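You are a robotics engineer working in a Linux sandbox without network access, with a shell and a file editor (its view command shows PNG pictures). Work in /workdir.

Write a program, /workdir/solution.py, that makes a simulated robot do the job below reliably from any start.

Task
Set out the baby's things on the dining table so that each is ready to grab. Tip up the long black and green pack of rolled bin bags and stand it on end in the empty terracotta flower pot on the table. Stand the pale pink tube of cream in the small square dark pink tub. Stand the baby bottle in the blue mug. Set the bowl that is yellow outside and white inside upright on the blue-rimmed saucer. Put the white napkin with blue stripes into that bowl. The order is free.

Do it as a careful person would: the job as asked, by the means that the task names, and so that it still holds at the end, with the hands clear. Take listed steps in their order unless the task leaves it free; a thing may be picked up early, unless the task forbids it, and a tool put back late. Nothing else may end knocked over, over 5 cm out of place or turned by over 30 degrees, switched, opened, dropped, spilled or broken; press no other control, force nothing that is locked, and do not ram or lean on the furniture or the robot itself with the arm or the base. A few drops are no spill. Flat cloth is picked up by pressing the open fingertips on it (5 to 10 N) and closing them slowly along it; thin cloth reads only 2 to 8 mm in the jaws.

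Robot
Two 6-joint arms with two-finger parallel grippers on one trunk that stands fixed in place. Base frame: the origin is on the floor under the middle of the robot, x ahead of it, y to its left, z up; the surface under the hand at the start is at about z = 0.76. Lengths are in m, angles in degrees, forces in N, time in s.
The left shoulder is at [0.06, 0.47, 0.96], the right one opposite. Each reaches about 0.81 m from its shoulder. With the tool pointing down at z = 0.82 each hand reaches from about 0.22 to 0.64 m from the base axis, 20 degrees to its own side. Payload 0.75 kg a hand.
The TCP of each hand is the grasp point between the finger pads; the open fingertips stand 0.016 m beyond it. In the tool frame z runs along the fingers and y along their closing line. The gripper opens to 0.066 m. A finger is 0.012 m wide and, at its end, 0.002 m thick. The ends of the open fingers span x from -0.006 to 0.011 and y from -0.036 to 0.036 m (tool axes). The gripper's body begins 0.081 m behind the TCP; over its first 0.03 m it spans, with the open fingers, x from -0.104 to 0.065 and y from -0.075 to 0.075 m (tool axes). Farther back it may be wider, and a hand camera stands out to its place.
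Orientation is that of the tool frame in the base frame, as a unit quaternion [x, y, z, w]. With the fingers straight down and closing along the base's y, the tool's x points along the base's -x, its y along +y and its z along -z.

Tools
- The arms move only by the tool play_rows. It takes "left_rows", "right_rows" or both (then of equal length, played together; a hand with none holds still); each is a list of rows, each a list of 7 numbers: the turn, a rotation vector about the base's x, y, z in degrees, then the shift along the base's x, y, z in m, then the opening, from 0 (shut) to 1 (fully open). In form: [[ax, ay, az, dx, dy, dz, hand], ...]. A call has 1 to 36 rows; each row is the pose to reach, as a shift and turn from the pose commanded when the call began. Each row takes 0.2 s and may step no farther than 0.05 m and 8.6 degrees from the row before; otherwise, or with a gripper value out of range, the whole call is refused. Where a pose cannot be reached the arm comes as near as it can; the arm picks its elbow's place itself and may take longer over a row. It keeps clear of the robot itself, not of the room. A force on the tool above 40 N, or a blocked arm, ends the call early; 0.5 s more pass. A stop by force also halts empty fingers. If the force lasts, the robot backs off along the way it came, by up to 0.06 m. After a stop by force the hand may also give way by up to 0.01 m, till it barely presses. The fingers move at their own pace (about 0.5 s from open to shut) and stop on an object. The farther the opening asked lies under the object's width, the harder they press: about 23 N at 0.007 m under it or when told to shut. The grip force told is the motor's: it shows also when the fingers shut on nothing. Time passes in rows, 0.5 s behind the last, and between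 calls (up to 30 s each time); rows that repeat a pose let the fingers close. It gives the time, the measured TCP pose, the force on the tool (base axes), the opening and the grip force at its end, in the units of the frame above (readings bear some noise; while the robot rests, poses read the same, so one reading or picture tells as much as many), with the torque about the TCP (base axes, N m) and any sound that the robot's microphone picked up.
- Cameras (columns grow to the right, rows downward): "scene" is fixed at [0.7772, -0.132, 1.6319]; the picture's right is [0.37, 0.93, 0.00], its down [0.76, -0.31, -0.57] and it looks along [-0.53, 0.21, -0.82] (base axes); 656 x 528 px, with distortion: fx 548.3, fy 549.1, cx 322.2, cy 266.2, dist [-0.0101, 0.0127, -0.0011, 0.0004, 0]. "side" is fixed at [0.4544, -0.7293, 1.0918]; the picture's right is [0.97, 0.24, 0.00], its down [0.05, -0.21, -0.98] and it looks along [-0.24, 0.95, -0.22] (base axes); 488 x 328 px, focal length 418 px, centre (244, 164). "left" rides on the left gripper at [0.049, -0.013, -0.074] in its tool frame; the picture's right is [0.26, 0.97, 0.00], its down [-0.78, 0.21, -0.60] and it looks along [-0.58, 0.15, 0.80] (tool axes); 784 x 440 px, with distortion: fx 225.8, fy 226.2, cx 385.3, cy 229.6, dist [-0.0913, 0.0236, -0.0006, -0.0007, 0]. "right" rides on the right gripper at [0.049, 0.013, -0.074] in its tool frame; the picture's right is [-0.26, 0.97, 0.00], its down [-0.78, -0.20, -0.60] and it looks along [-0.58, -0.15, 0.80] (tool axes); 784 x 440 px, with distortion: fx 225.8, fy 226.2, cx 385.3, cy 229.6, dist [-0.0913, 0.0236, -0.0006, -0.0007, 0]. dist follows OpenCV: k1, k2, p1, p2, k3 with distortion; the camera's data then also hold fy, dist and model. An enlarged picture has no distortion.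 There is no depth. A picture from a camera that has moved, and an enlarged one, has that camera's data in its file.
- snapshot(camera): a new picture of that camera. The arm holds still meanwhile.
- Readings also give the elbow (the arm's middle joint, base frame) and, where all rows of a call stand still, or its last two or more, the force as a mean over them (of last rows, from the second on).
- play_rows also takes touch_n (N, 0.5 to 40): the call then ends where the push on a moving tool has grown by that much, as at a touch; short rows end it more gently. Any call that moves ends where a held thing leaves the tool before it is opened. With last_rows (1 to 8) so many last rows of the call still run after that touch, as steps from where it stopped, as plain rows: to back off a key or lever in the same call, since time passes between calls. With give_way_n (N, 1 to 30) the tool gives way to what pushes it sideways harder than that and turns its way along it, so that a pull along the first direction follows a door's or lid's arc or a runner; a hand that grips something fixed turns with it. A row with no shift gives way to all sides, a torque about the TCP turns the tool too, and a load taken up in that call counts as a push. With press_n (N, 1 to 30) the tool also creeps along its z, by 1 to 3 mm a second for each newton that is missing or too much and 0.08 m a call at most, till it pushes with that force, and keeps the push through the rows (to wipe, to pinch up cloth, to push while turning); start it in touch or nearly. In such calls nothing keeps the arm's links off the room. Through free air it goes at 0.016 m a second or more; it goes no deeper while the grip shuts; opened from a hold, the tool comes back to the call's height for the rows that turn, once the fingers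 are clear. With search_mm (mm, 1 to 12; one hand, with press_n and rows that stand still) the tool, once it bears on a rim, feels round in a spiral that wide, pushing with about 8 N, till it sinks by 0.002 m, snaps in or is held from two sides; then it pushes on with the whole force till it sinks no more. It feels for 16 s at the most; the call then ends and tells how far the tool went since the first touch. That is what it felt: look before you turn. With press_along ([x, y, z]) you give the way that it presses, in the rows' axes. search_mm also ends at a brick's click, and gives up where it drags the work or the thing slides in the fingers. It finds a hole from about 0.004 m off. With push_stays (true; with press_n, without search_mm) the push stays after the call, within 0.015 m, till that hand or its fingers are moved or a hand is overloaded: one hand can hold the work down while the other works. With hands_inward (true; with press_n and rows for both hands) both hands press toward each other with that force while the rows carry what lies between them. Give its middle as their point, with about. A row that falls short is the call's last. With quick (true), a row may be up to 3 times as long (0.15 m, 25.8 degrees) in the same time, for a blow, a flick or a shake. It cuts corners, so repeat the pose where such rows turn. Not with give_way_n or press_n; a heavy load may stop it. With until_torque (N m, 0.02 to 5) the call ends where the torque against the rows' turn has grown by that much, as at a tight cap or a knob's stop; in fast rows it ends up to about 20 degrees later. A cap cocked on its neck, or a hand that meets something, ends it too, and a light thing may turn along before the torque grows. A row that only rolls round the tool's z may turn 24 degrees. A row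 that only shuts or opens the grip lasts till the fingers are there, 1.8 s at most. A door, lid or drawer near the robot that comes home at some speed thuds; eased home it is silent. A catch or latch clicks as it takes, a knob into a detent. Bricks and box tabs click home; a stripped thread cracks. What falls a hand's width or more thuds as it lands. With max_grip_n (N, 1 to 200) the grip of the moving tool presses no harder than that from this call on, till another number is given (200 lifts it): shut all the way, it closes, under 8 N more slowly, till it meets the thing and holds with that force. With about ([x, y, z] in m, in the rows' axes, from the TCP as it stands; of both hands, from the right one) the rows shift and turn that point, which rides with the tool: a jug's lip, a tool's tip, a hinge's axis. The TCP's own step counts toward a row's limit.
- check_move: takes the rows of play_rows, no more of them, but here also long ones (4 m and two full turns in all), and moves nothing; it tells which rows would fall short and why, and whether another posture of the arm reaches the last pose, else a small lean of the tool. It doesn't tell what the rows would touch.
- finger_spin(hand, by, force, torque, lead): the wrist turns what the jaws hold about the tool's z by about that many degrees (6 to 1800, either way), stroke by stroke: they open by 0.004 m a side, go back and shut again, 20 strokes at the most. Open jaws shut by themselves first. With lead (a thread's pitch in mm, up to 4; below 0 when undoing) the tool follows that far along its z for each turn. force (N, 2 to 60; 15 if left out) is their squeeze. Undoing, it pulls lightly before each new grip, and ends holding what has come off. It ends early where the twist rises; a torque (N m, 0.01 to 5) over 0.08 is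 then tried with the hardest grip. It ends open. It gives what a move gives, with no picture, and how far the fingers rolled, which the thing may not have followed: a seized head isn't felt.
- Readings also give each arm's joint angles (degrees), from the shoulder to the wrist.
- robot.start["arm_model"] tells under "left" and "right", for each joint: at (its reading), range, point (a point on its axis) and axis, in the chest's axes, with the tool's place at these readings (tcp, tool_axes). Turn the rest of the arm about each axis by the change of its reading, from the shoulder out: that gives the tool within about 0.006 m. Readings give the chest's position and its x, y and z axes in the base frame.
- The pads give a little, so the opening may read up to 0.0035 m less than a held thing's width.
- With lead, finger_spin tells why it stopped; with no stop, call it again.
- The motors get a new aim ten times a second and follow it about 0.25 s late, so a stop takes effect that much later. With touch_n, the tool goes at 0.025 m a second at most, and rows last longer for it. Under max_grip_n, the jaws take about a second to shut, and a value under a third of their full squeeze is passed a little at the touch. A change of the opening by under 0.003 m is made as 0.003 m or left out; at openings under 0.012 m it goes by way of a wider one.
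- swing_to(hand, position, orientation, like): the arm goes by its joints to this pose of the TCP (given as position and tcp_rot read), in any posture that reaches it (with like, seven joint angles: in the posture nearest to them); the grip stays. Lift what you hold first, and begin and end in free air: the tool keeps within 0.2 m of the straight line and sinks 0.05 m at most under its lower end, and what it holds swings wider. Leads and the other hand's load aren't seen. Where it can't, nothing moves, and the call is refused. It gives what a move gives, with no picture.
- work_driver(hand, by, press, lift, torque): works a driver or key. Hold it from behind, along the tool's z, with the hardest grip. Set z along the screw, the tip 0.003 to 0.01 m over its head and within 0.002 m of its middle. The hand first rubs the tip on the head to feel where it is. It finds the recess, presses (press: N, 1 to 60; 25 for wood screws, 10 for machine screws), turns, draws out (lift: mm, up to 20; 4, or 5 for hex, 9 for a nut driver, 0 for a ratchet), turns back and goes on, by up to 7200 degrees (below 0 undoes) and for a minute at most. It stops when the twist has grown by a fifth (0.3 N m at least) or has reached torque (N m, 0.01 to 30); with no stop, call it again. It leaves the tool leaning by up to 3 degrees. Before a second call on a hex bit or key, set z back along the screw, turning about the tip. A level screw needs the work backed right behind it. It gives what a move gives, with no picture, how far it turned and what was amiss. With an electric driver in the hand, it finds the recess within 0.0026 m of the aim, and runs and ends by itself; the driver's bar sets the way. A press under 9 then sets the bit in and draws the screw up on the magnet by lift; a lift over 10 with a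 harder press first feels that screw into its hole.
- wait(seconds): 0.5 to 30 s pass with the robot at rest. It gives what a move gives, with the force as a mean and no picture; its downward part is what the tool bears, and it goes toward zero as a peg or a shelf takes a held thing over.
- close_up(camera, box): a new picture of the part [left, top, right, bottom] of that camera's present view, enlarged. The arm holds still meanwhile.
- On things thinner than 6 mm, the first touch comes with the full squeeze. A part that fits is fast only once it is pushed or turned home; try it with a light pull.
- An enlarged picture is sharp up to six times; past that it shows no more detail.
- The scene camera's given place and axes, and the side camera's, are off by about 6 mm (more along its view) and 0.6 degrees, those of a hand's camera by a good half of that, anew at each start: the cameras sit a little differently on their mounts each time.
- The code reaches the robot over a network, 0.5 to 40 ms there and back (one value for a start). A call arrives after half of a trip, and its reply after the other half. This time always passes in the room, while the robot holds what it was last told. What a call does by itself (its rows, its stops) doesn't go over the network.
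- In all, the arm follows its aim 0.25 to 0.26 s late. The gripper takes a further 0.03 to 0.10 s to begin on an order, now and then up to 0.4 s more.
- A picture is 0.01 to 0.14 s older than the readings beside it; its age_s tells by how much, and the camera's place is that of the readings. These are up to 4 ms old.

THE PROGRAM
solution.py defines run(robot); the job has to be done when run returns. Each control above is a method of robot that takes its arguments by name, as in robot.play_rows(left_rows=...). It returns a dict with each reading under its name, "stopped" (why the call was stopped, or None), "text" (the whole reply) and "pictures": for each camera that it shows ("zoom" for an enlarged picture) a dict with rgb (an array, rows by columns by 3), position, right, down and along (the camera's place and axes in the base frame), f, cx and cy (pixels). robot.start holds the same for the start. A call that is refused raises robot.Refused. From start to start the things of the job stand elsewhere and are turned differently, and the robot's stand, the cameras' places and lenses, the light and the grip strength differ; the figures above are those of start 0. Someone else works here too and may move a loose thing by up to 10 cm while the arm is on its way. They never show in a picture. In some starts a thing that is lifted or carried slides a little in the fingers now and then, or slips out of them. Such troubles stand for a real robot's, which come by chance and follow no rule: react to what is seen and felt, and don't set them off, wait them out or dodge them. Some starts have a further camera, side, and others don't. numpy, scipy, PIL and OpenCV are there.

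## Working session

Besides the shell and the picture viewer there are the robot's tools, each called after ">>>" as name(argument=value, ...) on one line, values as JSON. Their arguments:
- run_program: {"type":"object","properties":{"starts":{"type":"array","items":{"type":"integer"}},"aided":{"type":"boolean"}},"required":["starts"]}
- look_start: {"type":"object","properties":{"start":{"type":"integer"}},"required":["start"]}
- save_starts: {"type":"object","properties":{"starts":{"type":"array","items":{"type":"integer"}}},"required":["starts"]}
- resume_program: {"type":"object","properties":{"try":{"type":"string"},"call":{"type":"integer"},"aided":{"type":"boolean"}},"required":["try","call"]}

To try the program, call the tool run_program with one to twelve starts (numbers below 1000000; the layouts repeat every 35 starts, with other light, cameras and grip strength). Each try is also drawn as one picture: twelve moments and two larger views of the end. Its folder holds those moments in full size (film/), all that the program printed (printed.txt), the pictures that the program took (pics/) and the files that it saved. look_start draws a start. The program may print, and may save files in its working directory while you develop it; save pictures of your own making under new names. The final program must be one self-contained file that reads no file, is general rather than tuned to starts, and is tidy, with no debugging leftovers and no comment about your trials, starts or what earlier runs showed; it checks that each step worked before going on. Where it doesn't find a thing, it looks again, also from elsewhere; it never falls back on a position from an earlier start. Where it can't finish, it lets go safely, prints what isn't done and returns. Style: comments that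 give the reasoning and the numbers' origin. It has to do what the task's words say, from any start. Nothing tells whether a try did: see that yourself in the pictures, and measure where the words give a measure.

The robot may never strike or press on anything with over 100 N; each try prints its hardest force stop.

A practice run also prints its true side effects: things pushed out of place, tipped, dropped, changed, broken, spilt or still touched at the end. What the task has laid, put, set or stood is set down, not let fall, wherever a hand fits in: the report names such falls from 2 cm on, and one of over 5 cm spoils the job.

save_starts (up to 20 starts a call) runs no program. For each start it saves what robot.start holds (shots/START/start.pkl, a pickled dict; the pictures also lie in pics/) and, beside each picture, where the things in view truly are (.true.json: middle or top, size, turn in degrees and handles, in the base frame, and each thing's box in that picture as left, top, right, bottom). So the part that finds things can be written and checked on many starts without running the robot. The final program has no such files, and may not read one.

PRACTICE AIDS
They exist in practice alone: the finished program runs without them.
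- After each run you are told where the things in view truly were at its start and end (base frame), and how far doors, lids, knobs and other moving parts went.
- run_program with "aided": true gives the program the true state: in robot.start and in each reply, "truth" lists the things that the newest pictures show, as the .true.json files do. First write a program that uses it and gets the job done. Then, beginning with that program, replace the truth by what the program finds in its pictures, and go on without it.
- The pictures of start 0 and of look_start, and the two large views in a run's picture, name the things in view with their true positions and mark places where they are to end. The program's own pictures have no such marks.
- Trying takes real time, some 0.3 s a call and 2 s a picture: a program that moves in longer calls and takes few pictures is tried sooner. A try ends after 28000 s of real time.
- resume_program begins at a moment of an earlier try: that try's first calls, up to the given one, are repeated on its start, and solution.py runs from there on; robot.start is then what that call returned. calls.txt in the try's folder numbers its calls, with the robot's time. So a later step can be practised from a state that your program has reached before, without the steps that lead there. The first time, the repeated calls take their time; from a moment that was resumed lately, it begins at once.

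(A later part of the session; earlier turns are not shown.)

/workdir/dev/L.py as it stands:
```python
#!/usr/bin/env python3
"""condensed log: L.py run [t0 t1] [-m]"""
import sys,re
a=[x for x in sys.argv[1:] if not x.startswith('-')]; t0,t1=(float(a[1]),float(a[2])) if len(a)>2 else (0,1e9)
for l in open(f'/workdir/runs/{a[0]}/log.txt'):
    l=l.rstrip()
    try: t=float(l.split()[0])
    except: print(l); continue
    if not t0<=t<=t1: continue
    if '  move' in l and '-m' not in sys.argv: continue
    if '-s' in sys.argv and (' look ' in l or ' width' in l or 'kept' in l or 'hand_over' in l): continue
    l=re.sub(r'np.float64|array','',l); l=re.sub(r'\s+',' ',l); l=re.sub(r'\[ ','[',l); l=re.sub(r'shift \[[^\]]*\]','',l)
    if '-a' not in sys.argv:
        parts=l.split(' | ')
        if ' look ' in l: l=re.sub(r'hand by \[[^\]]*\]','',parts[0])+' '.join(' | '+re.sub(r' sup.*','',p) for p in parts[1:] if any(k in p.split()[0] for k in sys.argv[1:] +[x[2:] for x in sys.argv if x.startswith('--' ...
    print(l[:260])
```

View /workdir/view/tubes.png

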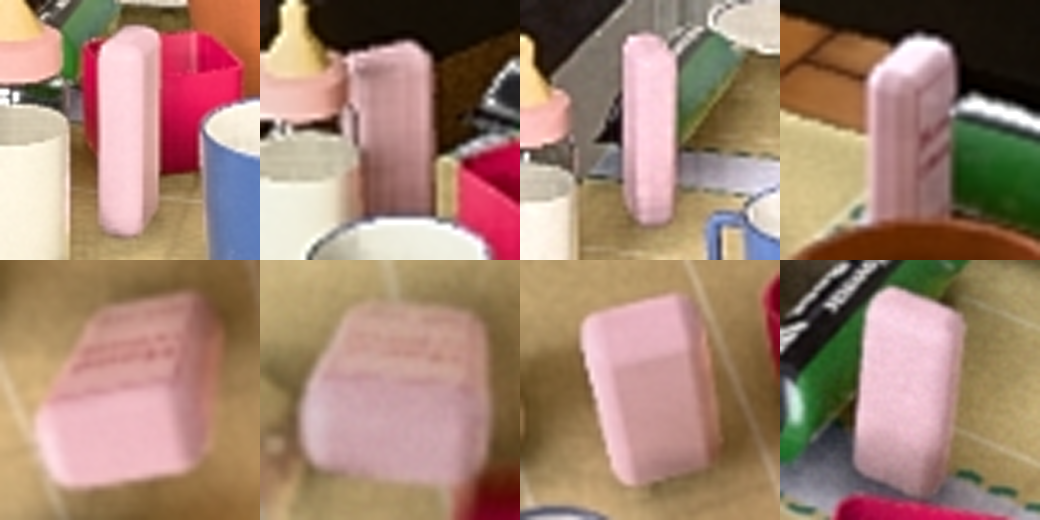

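>>> run_program(starts=[55,56,57,59], aided=true)

```text
start 55: the program ran to its end; ended at 137 s after 112 calls; force stops 0; side effects: none; picture: runs/019_start55/film.png
truly, at the start (base frame, m): roll of bin bags middle [0.251, 0.124, 0.786], turned -91.0 degrees; flower pot top [0.427, 0.22, 0.767], turned -174.0 degrees; hand cream tube middle [0.253, -0.049, 0.815], turned 67.0 degrees; pink caddy top [0.359, 0.031, 0.764], turned -12.0 degrees; baby bottle middle [0.303, -0.154, 0.842], turned -118.0 degrees; tea mug top [0.449, -0.097, 0.765], turned 8.0 degrees; breakfast bowl middle [0.548, 0.061, 0.793], turned 14.0 degrees; saucer middle [0.26, 0.34, 0.769], turned -102.0 degrees; napkin middle [0.431, 0.421, 0.762], its own corners [[0.347, 0.47, 0.76], [0.347, 0.47, 0.761], [0.346, 0.469, 0.761], [0.347, 0.47, 0.761]], 28% lying open; tea mug middle [0.463, -0.095, 0.805], turned 8.0 degrees; sponge caddy middle [0.359, 0.031, 0.792], turned -12.0 degrees; flower pot middle [0.427, 0.22, 0.814], turned -174.0 degrees; tissue middle [0.375, 0.545, 0.837], its own corners [[0.286, 0.588, 0.828], [0.296, 0.481, 0.837], [0.464, 0.503, 0.828], [0.454, 0.608, 0.836]], 84% lying open; tissue box middle [0.375, 0.545, 0.794], turned -90.0 degrees; pompom toy middle [0.584, 0.441, 0.79]
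truly, at the end (base frame, m): roll of bin bags middle [0.252, 0.124, 0.786], turned -90.0 degrees; hand cream tube middle [0.288, -0.027, 0.772], turned 166.0 degrees; baby bottle middle [0.331, -0.102, 0.787], turned 136.0 degrees; tea mug top [0.449, -0.097, 0.765], turned 8.0 degrees; breakfast bowl middle [0.548, 0.061, 0.793], turned 14.0 degrees; saucer middle [0.26, 0.34, 0.769], turned -102.0 degrees; napkin middle [0.431, 0.421, 0.762], its own corners [[0.347, 0.47, 0.76], [0.347, 0.47, 0.761], [0.346, 0.469, 0.761], [0.347, 0.47, 0.761]], 28% lying open; flower pot middle [0.427, 0.22, 0.814], turned -174.0 degrees; charm magnet middle [0.22, 0.694, 1.023], turned 0.0 degrees; tissue middle [0.375, 0.545, 0.837], its own corners [[0.286, 0.588, 0.828], [0.296, 0.481, 0.837], [0.464, 0.503, 0.828], [0.454, 0.608, 0.836]], 84% lying open; charm magnet middle [0.275, 0.694, 1.042], turned 0.0 degrees; tissue box middle [0.375, 0.545, 0.794], turned -90.0 degrees; charm magnet middle [0.34, 0.694, 1.023], turned 0.0 degrees; tea mug middle [0.463, -0.095, 0.805], turned 8.0 degrees; tea towel middle [0.238, 0.756, 1.124], its own corners [[0.139, 0.693, 1.121], [0.146, 0.693, 1.123], [0.144, 0.695, 1.123], [0.143, 0.706, 1.126]], 27% lying open; sponge caddy middle [0.362, 0.03, 0.792], turned -10.0 degrees
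Trouble: practice drop
Trouble: practice drop
Trouble: there is no room to take the tube
Trouble: there is no room to take the bottle
Trouble: there is no room to take the tube
Trouble: there is no room to take the bottle
Trouble: there is no room to take the tube
Trouble: there is no room to take the bottle
Trouble: there is no room to take the tube
Trouble: there is no room to take the bottle
Not done: tube, bottle

start 56: the program ran to its end; ended at 173 s after 151 calls; force stops 0; side effects: none; picture: runs/019_start56/film.png
truly, at the start (base frame, m): roll of bin bags middle [0.229, 0.16, 0.786], turned -90.0 degrees; hand cream tube middle [0.242, -0.003, 0.815], turned -162.0 degrees; pink caddy top [0.347, 0.052, 0.764], turned -32.0 degrees; baby bottle middle [0.282, -0.082, 0.842], turned -14.0 degrees; tea mug top [0.405, -0.111, 0.765], turned -82.0 degrees; breakfast bowl middle [0.538, 0.127, 0.793], turned 64.0 degrees; saucer middle [0.27, 0.35, 0.769], turned -90.0 degrees; napkin middle [0.431, 0.421, 0.762], its own corners [[0.347, 0.47, 0.76], [0.347, 0.47, 0.761], [0.346, 0.469, 0.761], [0.347, 0.47, 0.761]], 28% lying open; tea mug middle [0.407, -0.125, 0.805], turned -82.0 degrees; sponge caddy middle [0.347, 0.052, 0.792], turned -32.0 degrees; charm magnet middle [0.42, 0.694, 1.017], turned 0.0 degrees; tissue middle [0.375, 0.545, 0.837], its own corners [[0.286, 0.588, 0.828], [0.296, 0.481, 0.837], [0.464, 0.503, 0.828], [0.454, 0.608, 0.836]], 84% lying open; charm magnet middle [0.34, 0.694, 1.023], turned 0.0 degrees; charm magnet middle [0.51, 0.694, 1.076], turned 0.0 degrees; charm magnet middle [0.275, 0.694, 1.042], turned 0.0 degrees; flower pot middle [0.37, 0.197, 0.814], turned 80.0 degrees
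truly, at the end (base frame, m): 
Trouble: practice drop
Trouble: practice drop
Trying again: row 1 steps farther than a row can; nothing moved
Trying again: the tube cannot be set down as it is held
Trouble: there is no room to take the bottle
Trouble: there is no room to take the bottle
Trouble: there is no room to take the bottle
Trouble: there is no room to take the bottle
Not done: bottle

start 57: the program ran to its end; ended at 176 s after 137 calls; force stops 0; side effects: none; picture: runs/019_start57/film.png
truly, at the start (base frame, m): roll of bin bags middle [0.279, 0.11, 0.786], turned -90.0 degrees; flower pot top [0.453, 0.127, 0.767], turned 180.0 degrees; hand cream tube middle [0.33, -0.091, 0.815], turned 160.0 degrees; pink caddy top [0.368, -0.01, 0.764], turned -178.0 degrees; baby bottle middle [0.312, -0.16, 0.842], turned 156.0 degrees; tea mug top [0.457, -0.169, 0.765], turned 150.0 degrees; breakfast bowl middle [0.604, 0.065, 0.793], turned -6.0 degrees; saucer middle [0.32, 0.3, 0.769], turned -90.0 degrees; napkin middle [0.481, 0.371, 0.762], its own corners [[0.397, 0.42, 0.76], [0.397, 0.42, 0.761], [0.396, 0.419, 0.761], [0.397, 0.42, 0.761]], 28% lying open; tea mug middle [0.445, -0.162, 0.805], turned 150.0 degrees; sponge caddy middle [0.368, -0.01, 0.792], turned -178.0 degrees; flower pot middle [0.453, 0.127, 0.814], turned 180.0 degrees; tissue middle [0.425, 0.495, 0.837], its own corners [[0.336, 0.538, 0.828], [0.346, 0.431, 0.837], [0.514, 0.453, 0.828], [0.504, 0.558, 0.836]], 84% lying open; tissue box middle [0.425, 0.495, 0.794], turned -90.0 degrees; charm magnet middle [0.39, 0.644, 1.023], turned 0.0 degrees; charm magnet middle [0.325, 0.644, 1.042], turned 0.0 degrees
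truly, at the end (base frame, m): roll of bin bags middle [0.279, 0.11, 0.786], turned -90.0 degrees; flower pot top [0.453, 0.127, 0.767], turned 180.0 degrees; hand cream tube middle [0.379, 0.011, 0.819], turned 127.0 degrees; baby bottle middle [0.349, -0.128, 0.787], turned 133.0 degrees; tea mug top [0.457, -0.169, 0.765], turned 150.0 degrees; breakfast bowl middle [0.604, 0.065, 0.793], turned -6.0 degrees; saucer middle [0.32, 0.3, 0.769], turned -90.0 degrees; napkin middle [0.481, 0.371, 0.762], its own corners [[0.397, 0.42, 0.76], [0.397, 0.42, 0.761], [0.396, 0.419, 0.761], [0.397, 0.42, 0.761]], 28% lying open; charm magnet middle [0.27, 0.644, 1.023], turned 0.0 degrees; charm magnet middle [0.325, 0.644, 1.042], turned 0.0 degrees; tissue middle [0.425, 0.495, 0.837], its own corners [[0.336, 0.538, 0.828], [0.346, 0.431, 0.837], [0.514, 0.453, 0.828], [0.504, 0.558, 0.836]], 84% lying open; charm magnet middle [0.39, 0.644, 1.023], turned 0.0 degrees; tea towel middle [0.288, 0.706, 1.124], its own corners [[0.189, 0.643, 1.121], [0.196, 0.643, 1.123], [0.194, 0.645, 1.123], [0.193, 0.656, 1.126]], 27% lying open; tea mug middle [0.445, -0.162, 0.805], turned 150.0 degrees; tissue box middle [0.425, 0.495, 0.794], turned -90.0 degrees; flower pot middle [0.453, 0.127, 0.814], turned 180.0 degrees
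Trouble: practice drop
Trouble: practice drop
Trouble: there is no room to take the bottle
Trouble: there is no room to take the bottle
Trouble: there is no room to take the bottle
Trouble: there is no room to take the bottle
Not done: bottle

start 59: the program ran to its end; ended at 159 s after 135 calls; force stops 0; side effects: none; picture: runs/019_start59/film.png
truly, at the start (base frame, m): roll of bin bags middle [0.279, 0.11, 0.786], turned -90.0 degrees; flower pot top [0.385, 0.125, 0.767], turned -3.0 degrees; hand cream tube middle [0.306, -0.038, 0.815], turned 150.0 degrees; pink caddy top [0.402, -0.018, 0.764], turned 63.0 degrees; baby bottle middle [0.282, -0.135, 0.842], turned 19.0 degrees; tea mug top [0.484, -0.164, 0.765], turned 82.0 degrees; breakfast bowl middle [0.596, 0.062, 0.793], turned -116.0 degrees; saucer middle [0.32, 0.3, 0.769], turned -90.0 degrees; napkin middle [0.481, 0.371, 0.762], its own corners [[0.397, 0.42, 0.76], [0.397, 0.42, 0.761], [0.396, 0.419, 0.761], [0.397, 0.42, 0.761]], 28% lying open; flower pot middle [0.385, 0.125, 0.814], turned -3.0 degrees; sponge caddy middle [0.402, -0.018, 0.792], turned 63.0 degrees; tea mug middle [0.486, -0.15, 0.805], turned 82.0 degrees; tissue middle [0.425, 0.495, 0.837], its own corners [[0.336, 0.538, 0.828], [0.346, 0.431, 0.837], [0.514, 0.453, 0.828], [0.504, 0.558, 0.836]], 84% lying open; tissue box middle [0.425, 0.495, 0.794], turned -90.0 degrees; pompom toy middle [0.634, 0.391, 0.79]; charm magnet middle [0.325, 0.644, 1.042], turned 0.0 degrees
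truly, at the end (base frame, m): roll of bin bags middle [0.281, 0.11, 0.786], turned -90.0 degrees; flower pot top [0.385, 0.125, 0.767], turned -3.0 degrees; hand cream tube middle [0.403, -0.012, 0.819], turned 97.0 degrees; pink caddy top [0.405, -0.013, 0.764], turned 58.0 degrees; baby bottle middle [0.38, -0.14, 0.787], turned 153.0 degrees; tea mug top [0.484, -0.164, 0.765], turned 82.0 degrees; breakfast bowl middle [0.596, 0.062, 0.793], turned -116.0 degrees; saucer middle [0.32, 0.3, 0.769], turned -90.0 degrees; napkin middle [0.481, 0.371, 0.762], its own corners [[0.397, 0.42, 0.76], [0.397, 0.42, 0.761], [0.396, 0.419, 0.761], [0.397, 0.42, 0.761]], 28% lying open; charm magnet middle [0.27, 0.644, 1.023], turned 0.0 degrees; charm magnet middle [0.325, 0.644, 1.042], turned 0.0 degrees; tissue middle [0.425, 0.495, 0.837], its own corners [[0.336, 0.538, 0.828], [0.346, 0.431, 0.837], [0.514, 0.453, 0.828], [0.504, 0.558, 0.836]], 84% lying open; charm magnet middle [0.39, 0.644, 1.023], turned 0.0 degrees; flower pot middle [0.385, 0.125, 0.814], turned -3.0 degrees; tea towel middle [0.288, 0.706, 1.124], its own corners [[0.189, 0.643, 1.121], [0.196, 0.643, 1.123], [0.194, 0.645, 1.123], [0.193, 0.656, 1.126]], 27% lying open; tissue box middle [0.425, 0.495, 0.794], turned -90.0 degrees
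Trouble: practice drop
Trouble: practice drop
Trouble: there is no room to take the bottle
Trouble: there is no room to take the bottle
Trouble: there is no room to take the bottle
Trouble: there is no room to take the bottle
Not done: bottle
```

```bash
cd /workdir; for r in 55 56 57 59; do echo == $r; dev/L.py 019_start$r -s | grep -v "no room\|survey\|END" | cut -c1-170 | head -16; done; python3 - <<'E'
import cv2,numpy as np,glob
ims=[]
for r in (55,56,57,59):
    f=sorted(glob.glob(f'/workdir/runs/019_start{r}/look*.jpg'))[-1]; ims.append(cv2.imread(f)[:528,:656])
cv2.imwrite('/workdir/view/d.png',np.vstack([np.hstack(ims[:2]),np.hstack(ims[2:])]))
E
```

```text
== 55
 7.2 #6 PLAN tube left cost 4.8 (([-19.4, -46.1, -86.6]), ([0., 0., 92.]), ([-50. , 0. , -86.6]), (0.056))
 34.8 #25 PRINT Trouble: practice drop
 47.8 #33 seek tube found [290.5 -22.7 772.5]
 47.8 #36 PLAN bottle right cost 3.6 (([18.3, 18.3, -96.6]), ([0., 0., 124.]), ([18.3, 18.3, -96.6]), (0.066))
 75.7 #54 PRINT Trouble: practice drop
 85.6 #61 seek bottle found [332.4 -99. 787. ]
 85.6 #64 PLAN tube left cost 417.8 (([-14.5, -59.1, -79.3]), ([9.1, 0. , 99. ]), ([-79.3, 0. , -60.9]), (0.066))
 85.6 #70 PLAN bottle right cost 417.5 (([0., 0., -100.]), ([0., 0., 124.]), ([-50. , 0. , -86.6]), (0.066))
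 85.6 #76 PLAN tube left cost 417.8 (([-14.6, -59.1, -79.3]), ([9.1, 0. , 99. ]), ([-79.3, 0. , -60.9]), (0.066))
 85.6 #82 PLAN bottle right cost 417.5 (([0., 0., -100.]), ([0., 0., 124.]), ([-50. , 0. , -86.6]), (0.066))
 85.6 #88 PLAN tube left cost 417.9 (([-14.5, -59.1, -79.3]), ([9.1, 0. , 99. ]), ([-79.3, 0. , -60.9]), (0.066))
 85.6 #94 PLAN bottle right cost 417.5 (([0.1, 0.1, -100. ]), ([0., 0., 124.]), ([-50. , 0. , -86.6]), (0.066))
 85.6 #100 PLAN tube left cost 417.6 (([-21.2, -57.5, -79. ]), ([9.1, 0.8, 99. ]), ([-79. , -6.9, -60.9]), (0.066))
 85.6 #106 PLAN bottle right cost 417.5 (([0.1, 0.1, -100. ]), ([0., 0., 124.]), ([-50. , 0. , -86.6]), (0.066))
 85.6 #112 PRINT Not done: tube, bottle
== 56
 9.5 #7 PLAN tube left cost 6.3 (([-0., 0., -100.]), ([0., 0., 92.]), ([0., 0., -100.]), (0.066))
 33.2 #25 PRINT Trouble: practice drop
 42.7 #32 seek tube found [214.3 27.8 772.5]
 42.7 #35 PLAN bottle right cost 3.1 (([6.5, 11.3, -99.1]), ([0., 0., 124.]), ([6.5, 11.3, -99.1]), (0.066))
 66.4 #53 PRINT Trouble: practice drop
 72.3 #56 route cost 724.8
 77.8 #61 seek tub 0.19 0.1s ->0.76 by [18.5 33.5 0. ] tilt 0
 77.8 #61 seek bottle found [332. -62.3 787. ]
 77.8 #64 PLAN tube right cost 33.0 (([-27.5, 27.7, -92. ]), ([10.6, -0.9, 96.4]), ([-92. , 8.1, -38.3]), (0.066))
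110.3 #85 PRINT Trying again: row 1 steps farther than a row can; nothing moved
113.1 #90 PRINT Trying again: the tube cannot be set down as it is held
117.7 #95 route cost 79.9
153.0 #122 PLAN bottle left cost 416.5 (([7.8, -20.1, -97.6]), ([0., 0., 124.]), ([-69.6, 12.3, -70.7]), (0.066))
165.6 #133 PLAN bottle left cost 416.5 (([7.8, -20.2, -97.6]), ([0., 0., 124.]), ([-69.6, 12.3, -70.7]), (0.066))
165.6 #139 PLAN bottle left cost 416.5 (([7.7, -20.2, -97.6]), ([0., 0., 124.]), ([-69.6, 12.3, -70.7]), (0.066))
165.6 #145 PLAN bottle left cost 416.5 (([7.8, -20.1, -97.6]), ([0., 0., 124.]), ([-69.6, 12.3, -70.7]), (0.066))
== 57
 6.6 #6 seek tissue box 0.21 0.2s ->0.74 by [-115. 1.7 0. ] tilt 0
 6.6 #6 PLAN tube right cost 8.6 (([-10.1, -23.8, -96.6]), ([0., 0., 92.]), ([0. , 25.9, -96.6]), (0.066))
 35.6 #26 PRINT Trouble: practice drop
 45.2 #33 seek tub 0.12 0.0s ->0.82 by [6.9 17.7 -0. ] tilt 0
 45.2 #33 seek tube found [288.8 -75.9 772.5]
 45.2 #36 seek pack 0.49 2.4s ->0.56 by [3.6 -2.9 0.6] tilt 89
 45.2 #36 PLAN bottle right cost 3.2 (([9.2, 9.2, -99.1]), ([0., 0., 124.]), ([9.2, 9.2, -99.1]), (0.066))
 70.6 #54 PRINT Trouble: practice drop
 80.8 #61 seek bottle found [344.7 -125.4 787. ]
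 80.8 #64 PLAN tube right cost 24.9 (([-13.6, -23.6, -96.2]), ([11.1, -1. , 95. ]), ([-96.2, 8.4, -25.9]), (0.066))
132.7 #108 PLAN bottle right cost 403.7 (([2.1, -21.5, -97.6]), ([0., 0., 124.]), ([-49.2, 8.7, -86.6]), (0.066))
148.5 #119 PLAN bottle right cost 404.0 (([-7.6, -29.9, -95.1]), ([0., 0., 124.]), ([-49.2, 8.7, -86.6]), (0.066))
148.5 #125 seek pack 0.43 2.6s ->0.51 by [1.9 0.5 -0. ] tilt 89
148.5 #125 PLAN bottle right cost 403.3 (([2.1, -21.5, -97.6]), ([0., 0., 124.]), ([-49.2, 8.7, -86.6]), (0.066))
148.5 #131 PLAN bottle right cost 403.8 (([-7.6, -29.9, -95.1]), ([0., 0., 124.]), ([-49.2, 8.7, -86.6]), (0.066))
148.5 #137 PRINT Not done: bottle
== 59
 7.1 #6 PLAN tube left cost 7.3 (([33.2, -19.1, -92.4]), ([0., 0., 92.]), ([-38.3, 0. , -92.4]), (0.056))
 33.0 #24 PRINT Trouble: practice drop
 43.7 #32 seek tube found [251.6 -46. 772.5]
 43.7 #35 PLAN bottle right cost 3.4 (([12.9, 22.4, -96.6]), ([0., 0., 124.]), ([12.9, 22.4, -96.6]), (0.066))
 69.1 #53 PRINT Trouble: practice drop
 79.0 #60 seek bottle found [376.3 -142.5 787. ]
 79.0 #63 PLAN tube right cost 20.6 (([-17. , 21.2, -96.2]), ([11.1, 1. , 95. ]), ([-96.2, -8.4, -25.9]), (0.066))
113.2 #90 seek pack 0.28 2.3s ->0.40 by [-2.1 -5.6 2.1] tilt 90
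129.1 #106 PLAN bottle right cost 404.9 (([17.2, -23.1, -95.8]), ([0., 0., 124.]), ([-48.3, 12.9, -86.6]), (0.066))
143.8 #117 PLAN bottle right cost 404.2 (([-4.1, -26.9, -96.2]), ([0., 0., 124.]), ([-49.8, 4.4, -86.6]), (0.066))
143.8 #123 PLAN bottle right cost 407.0 (([10.8, -34.3, -93.3]), ([0., 0., 124.]), ([-48.3, 12.9, -86.6]), (0.066))
143.8 #129 seek pack 0.31 2.7s ->0.39 by [4.1 -3.4 0.2] tilt 90
143.8 #129 PLAN bottle right cost 404.4 (([-4. , -26.8, -96.2]), ([0., 0., 124.]), ([-49.8, 4.4, -86.6]), (0.066))
143.8 #135 PRINT Not done: bottle
```

View /workdir/view/d.png

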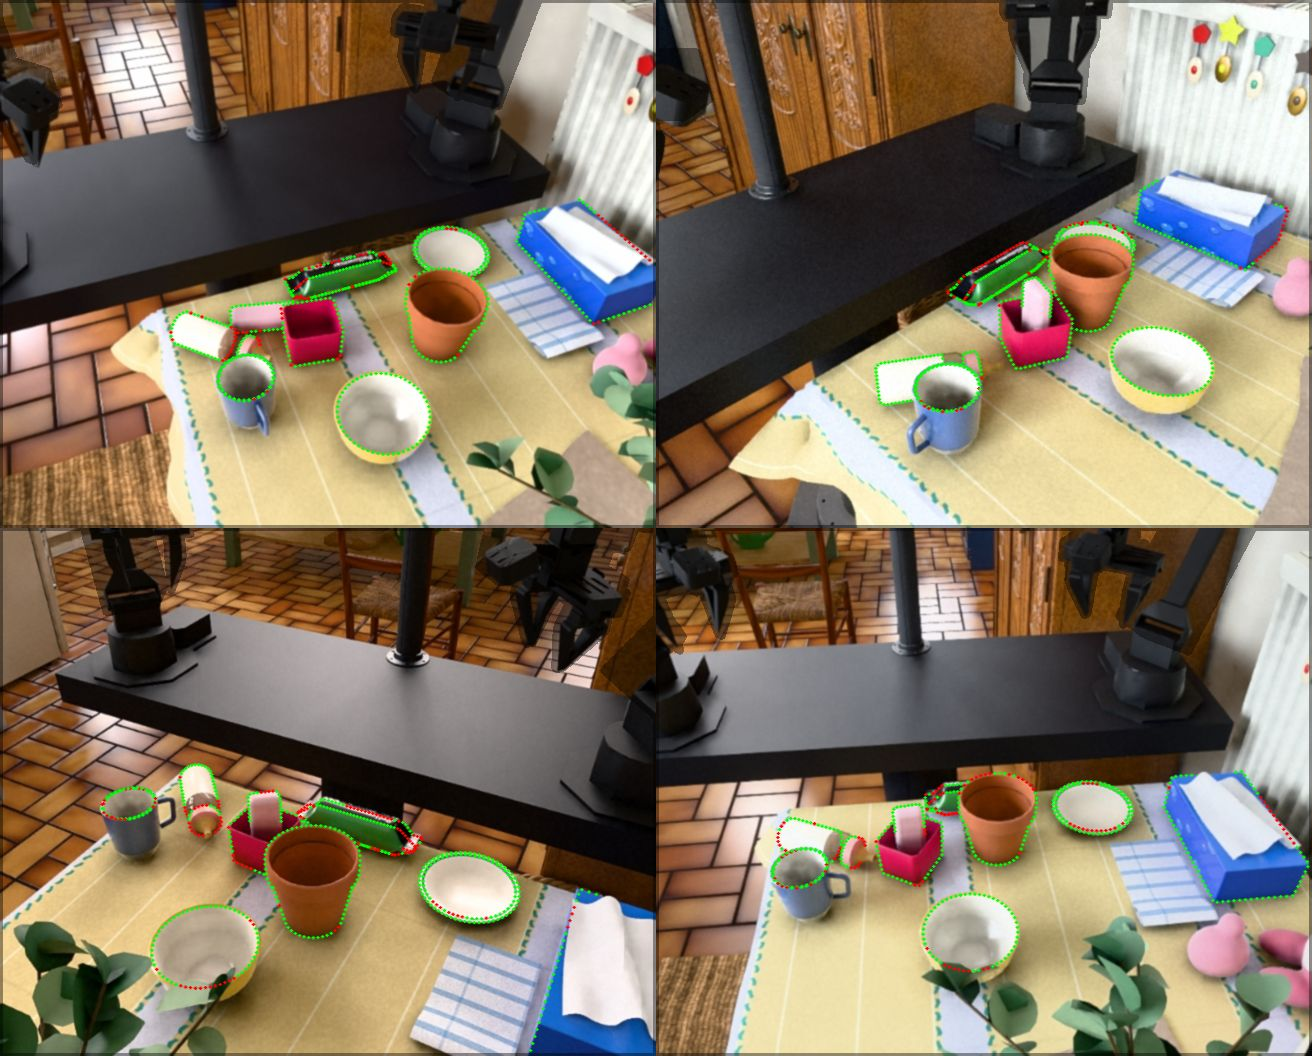

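```bash
cd /workdir && ls && wc -l src/* dev/* && cat build.sh && cat src/a_shapes.py
```

```text
build.sh
dev
pics
runs
shots
solution.py
src
src_v0
src_v1
src_v2
start0
view
   170 src/a_shapes.py
   381 src/b_view.py
   160 src/c_arm.py
   251 src/d_plan.py
   207 src/e_world.py
   381 src/f_job.py
    16 dev/L.py
    34 dev/P.py
    38 dev/col.py
   109 dev/debug.py
    19 dev/elev.py
    20 dev/explore_lib.py
     8 dev/f1.py
     6 dev/f2.py
    19 dev/f3.py
    21 dev/fr.py
    33 dev/geo.py
    13 dev/k1.py
    16 dev/kin.py
    25 dev/m1.py
    19 dev/m2.py
    10 dev/n0.py
     8 dev/n1.py
     9 dev/n2.py
    13 dev/n3.py
    11 dev/n4.py
    12 dev/n5.py
    23 dev/p1.py
    21 dev/p2.py
    16 dev/p3.py
     9 dev/prof.py
    17 dev/s1.py
    18 dev/s2.py
    14 dev/sheet.py
    17 dev/t1.py
    30 dev/t2.py
    14 dev/t3.py
    14 dev/t4.py
    13 dev/t5.py
    35 dev/t6.py
    13 dev/t7.py
    19 dev/t8.py
    21 dev/top.py
    12 dev/top2.py
    20 dev/v1.py
    22 dev/w1.py
    15 dev/x_drop.py
    30 dev/x_nap.py
    33 dev/x_nap2.py
    25 dev/x_pack.py
    22 dev/x_stretch.py
  2482 total
#!/bin/bash
cd /workdir
if [ "$1" = final ]; then cat src/[a-z]_*.py > solution.py; else cat src/[a-z]_*.py $1 dev/debug.py > solution.py; fi
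python3 -c "import ast;ast.parse(open('solution.py').read())" && wc -l solution.py
import copy

import cv2
import numpy as np
from scipy.spatial import ConvexHull
from scipy.spatial.transform import Rotation

TABLE = 0.76                    # height of the table top (task sheet)
UP = np.array([0.0, 0.0, 1.0])


# ---------------------------------------------------------------- geometry

def rotation(vector):
    return Rotation.from_rotvec(vector.reshape(-1, 3)).as_matrix().reshape(vector.shape + (3,))


def turn(axis, degrees):
    return rotation(np.radians(degrees)[..., None] * np.eye(3)["xyz".index(axis)])


def unit(v):
    return v / max(np.linalg.norm(v), 1e-9)


def grid(*ranges):
    return [values.ravel() for values in np.meshgrid(*ranges)]


class Pose:
    """A rigid frame, or an array of them; a * b is the frame b, given in a, seen from outside."""

    def __init__(self, p=(0, 0, 0), R=np.eye(3)):
        p, R = np.array(p, float), np.array(R, float)
        self.p, self.R = p + 0 * R[..., 0], R + 0 * p[..., None]        # one for each of the other

    def __getitem__(self, index):
        return Pose(self.p[index], self.R[index])

    def __mul__(self, other):
        return Pose((self.R @ other.p[..., None])[..., 0] + self.p, self.R @ other.R)

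    def inv(self):
        return Pose(R=self.R.swapaxes(-1, -2)) * Pose(-self.p)

    def apply(self, points):
        return points @ self.R.swapaxes(-1, -2) + (self.p if self.p.ndim == 1 else self.p[..., None, :])

    def local(self, points):
        return (points - self.p) @ self.R

    def shifted(self, by):
        return Pose(self.p + by, self.R)

    def backed(self, by):
        """Moved back along its own z."""
        return self.shifted(-np.asarray(by)[..., None] * self.R[..., 2])

    def step_to(self, other):
        """Turn (rotation vector, rad) and shift that lead to the other pose, in base axes."""
        return np.concatenate([Rotation.from_matrix(other.R @ self.R.swapaxes(-1, -2)).as_rotvec(), other.p - self.p], -1)

    def stepped(self, step):
        return Pose(self.p + step[..., 3:], rotation(step[..., :3]) @ self.R)


def stack(poses):
    return Pose([pose.p for pose in poses], [pose.R for pose in poses])


# ------------------------------------------------------------------ shapes

def rings(*profile, half=(0, 0), n=40):
    """Points of a round body from (radius, height) pairs in mm; half pulls it out to a rounded box."""
    a = (np.arange(n) + 0.5) * 2 * np.pi / n
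    c, s = np.cos(a), np.sin(a)
    return np.vstack([np.c_[r * c + half[0] * np.sign(c), r * s + half[1] * np.sign(s), np.full(n, z)]
                      for r, z in profile]) / 1000


def box(x, y, z):
    """Corners of a box from three ranges in mm."""
    return np.array([[a, b, c] for a in x for b in y for c in z]) / 1000


def skin(points, spacing):
    """Points all over the surface of a convex set, about `spacing` apart."""
    shares = np.random.default_rng(0).dirichlet([0.3] * 3, 200)
    dense = (shares @ points[ConvexHull(points).simplices]).reshape(-1, 3)
    return np.vstack([points, dense[np.unique(np.round(dense / spacing), axis=0, return_index=True)[1]]])


class Part:
    """A convex piece of a thing. Its outline in a picture is an edge with `colour` inside,
    or, for colour "line", a thin blue line."""

    def __init__(self, points, colour=None):
        self.points, self.colour = points, colour
        self.middle = points.mean(0)
        self.radius = np.linalg.norm(points - self.middle, axis=1).max()
        solid = np.ptp(points[:, 2]) > 0
        self.planes = np.unique(ConvexHull(points).equations.round(5), axis=0) if solid else None

    def distance(self, points):
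        """Distance from the piece, a little too small near its corners; below 0 inside."""
        return (points @ self.planes[:, :3].T + self.planes[:, 3]).max(-1)

    def blocks(self, points, eye, grown):
        """Which of the sight lines from the points to the eye pass through the piece."""
        a = points @ self.planes[:, :3].T + self.planes[:, 3] - grown
        b = eye @ self.planes[:, :3].T + self.planes[:, 3] - grown
        t = a / np.where(a == b, 1e-12, a - b)
        enter, leave = np.where(a > 0, t, 0).max(1), np.where(b > 0, t, 1).min(1)
        return (enter < leave) & ~((a > 0) & (b > 0)).any(1)


# The pack's body: a roll that is pinched flat toward the two sealed ends.
ROLL = np.vstack([rings((24.5, 29), (24.5, 161)) * [1.03, 1, 1], rings((24.5, 14), (24.5, 176)) * [0.1, 1, 1]])

# Sizes in mm, measured in enlarged pictures. The origin is the middle of the foot, z the axis.
SHAPES = {
    "tub": [Part(rings((5, 0), (7.5, 65), half=(29.5, 34.5), n=16), "crimson")],
    "pot": [Part(rings((59.5, 85), (59.5, 108)), "clay"), Part(rings((39.3, 0), (56, 85)), "clay")],
    "mug": [Part(rings((36, 90)), "china"), Part(rings((37.6, 90)), "line"),
            Part(rings((23.5, 0), (35.5, 26), (38.3, 90)))],
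    "bowl": [Part(rings((61.3, 65.5)), "white"), Part(rings((30, 0), (47, 22), (58, 40), (65, 65)))],
    "saucer": [Part(rings((35, 0), (68, 16), (68, 18)), "white"), Part(rings((63, 18)), "line")],
    "tube": [Part(rings((1, 0), (4, 2), (6.6, 7), (6.6, 103), (4, 108), (1, 110), half=(15.5, 5.5), n=16), "pink")],
    "bottle": [Part(rings((23, 0), (26.5, 5), (26.5, 86)), "white"),
               Part(rings((24, 116), (24, 130), (22, 132)), "salmon"),
               Part(rings((15.5, 132), (5, 164), n=12))],
    "pack": [Part(ROLL, "wrapper"), Part(box((-1, 1), (-25, 25), (0, 190)), "wrapper"),
             Part(np.vstack([ROLL[ROLL[:, 1] > 0.010], box((0,), (11, 25), (0, 190))]), "green")],
    "tissue box": [Part(box((-110, 110), (-62, 62), (0, 68)), "blue"), Part(box((-95, 95), (-35, 35), (68, 85)))],
}
HEIGHT = {name: max(part.points[:, 2].max() for part in parts) for name, parts in SHAPES.items()}
SYMMETRY = {"tub": 180, "tube": 180, "tissue box": 180, "pack": 360}     # turn that looks the same; the others are round
LYING = {"pack": (turn("y", -90), 0.026), "tube": (turn("x", 90), 0.0125), "bottle": (turn("y", -90), 0.027)}


def resting(name, lying, x, y, yaw):
    """Pose of a thing that stands or lies on the table with its middle over x, y."""
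    if not lying:
        return Pose((x, y, TABLE), turn("z", yaw))
    R, height = LYING[name]
    return Pose((x, y, TABLE + height), turn("z", yaw) @ R) * Pose((0, 0, -HEIGHT[name] / 2))


# Cuts through a finger in mm: z, range of x, range of y from the gripping face.
FINGER = [(16, (-4, 7), (0, 2)), (-32, (-21, 20), (2, 24)), (-46, (-26, 29), (4, 27)), (-78, (-21, 21), (5, 28))]
FINGER_END = [(16, (-1.3, 8.5), (0.1, 2.7)), (-20, (-15.5, 15.3), (4.3, 20)), (-46, (-27, 29), (2, 28))]


def fingers(width, cuts=FINGER):
    """Both fingers in the tool frame, as convex pieces from the tip back. They taper both ways."""
    cuts = [box(x, y, (z,)) for z, x, y in cuts]
    return [(np.vstack(pair) + [0, width / 2, 0]) * [1, side, 1] for pair in zip(cuts, cuts[1:]) for side in (-1, 1)]


WIDEST = 0.066      # full opening of the gripper
SHAPES["fingers"] = [Part(points, "black" if i < 2 else None) for i, points in enumerate(fingers(WIDEST, FINGER_END))]

# The rest of the hand in the tool frame: rail, motor, the two camera housings, wrist.
HAND_BODY = [box((-22, 22), (-76, 76), (-101, -75)), box((-38, 30), (-22, 22), (-137, -88)),
             box((-113, -38), (-22, 22), (-141, -100)), box((20, 64), (-27, 27), (-92, -71)),
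             box((-38, 38), (-38, 38), (-235, -135))]

FOREARM = box((-38, 38), (-38, 38), (0, 290))
UPPER_ARM = box((-35, 85), (-50, 50), (0, 330))
PLATE_EDGE = (0.181, 0.835)     # x and z of the front edge of the black plate that the arms stand on
```

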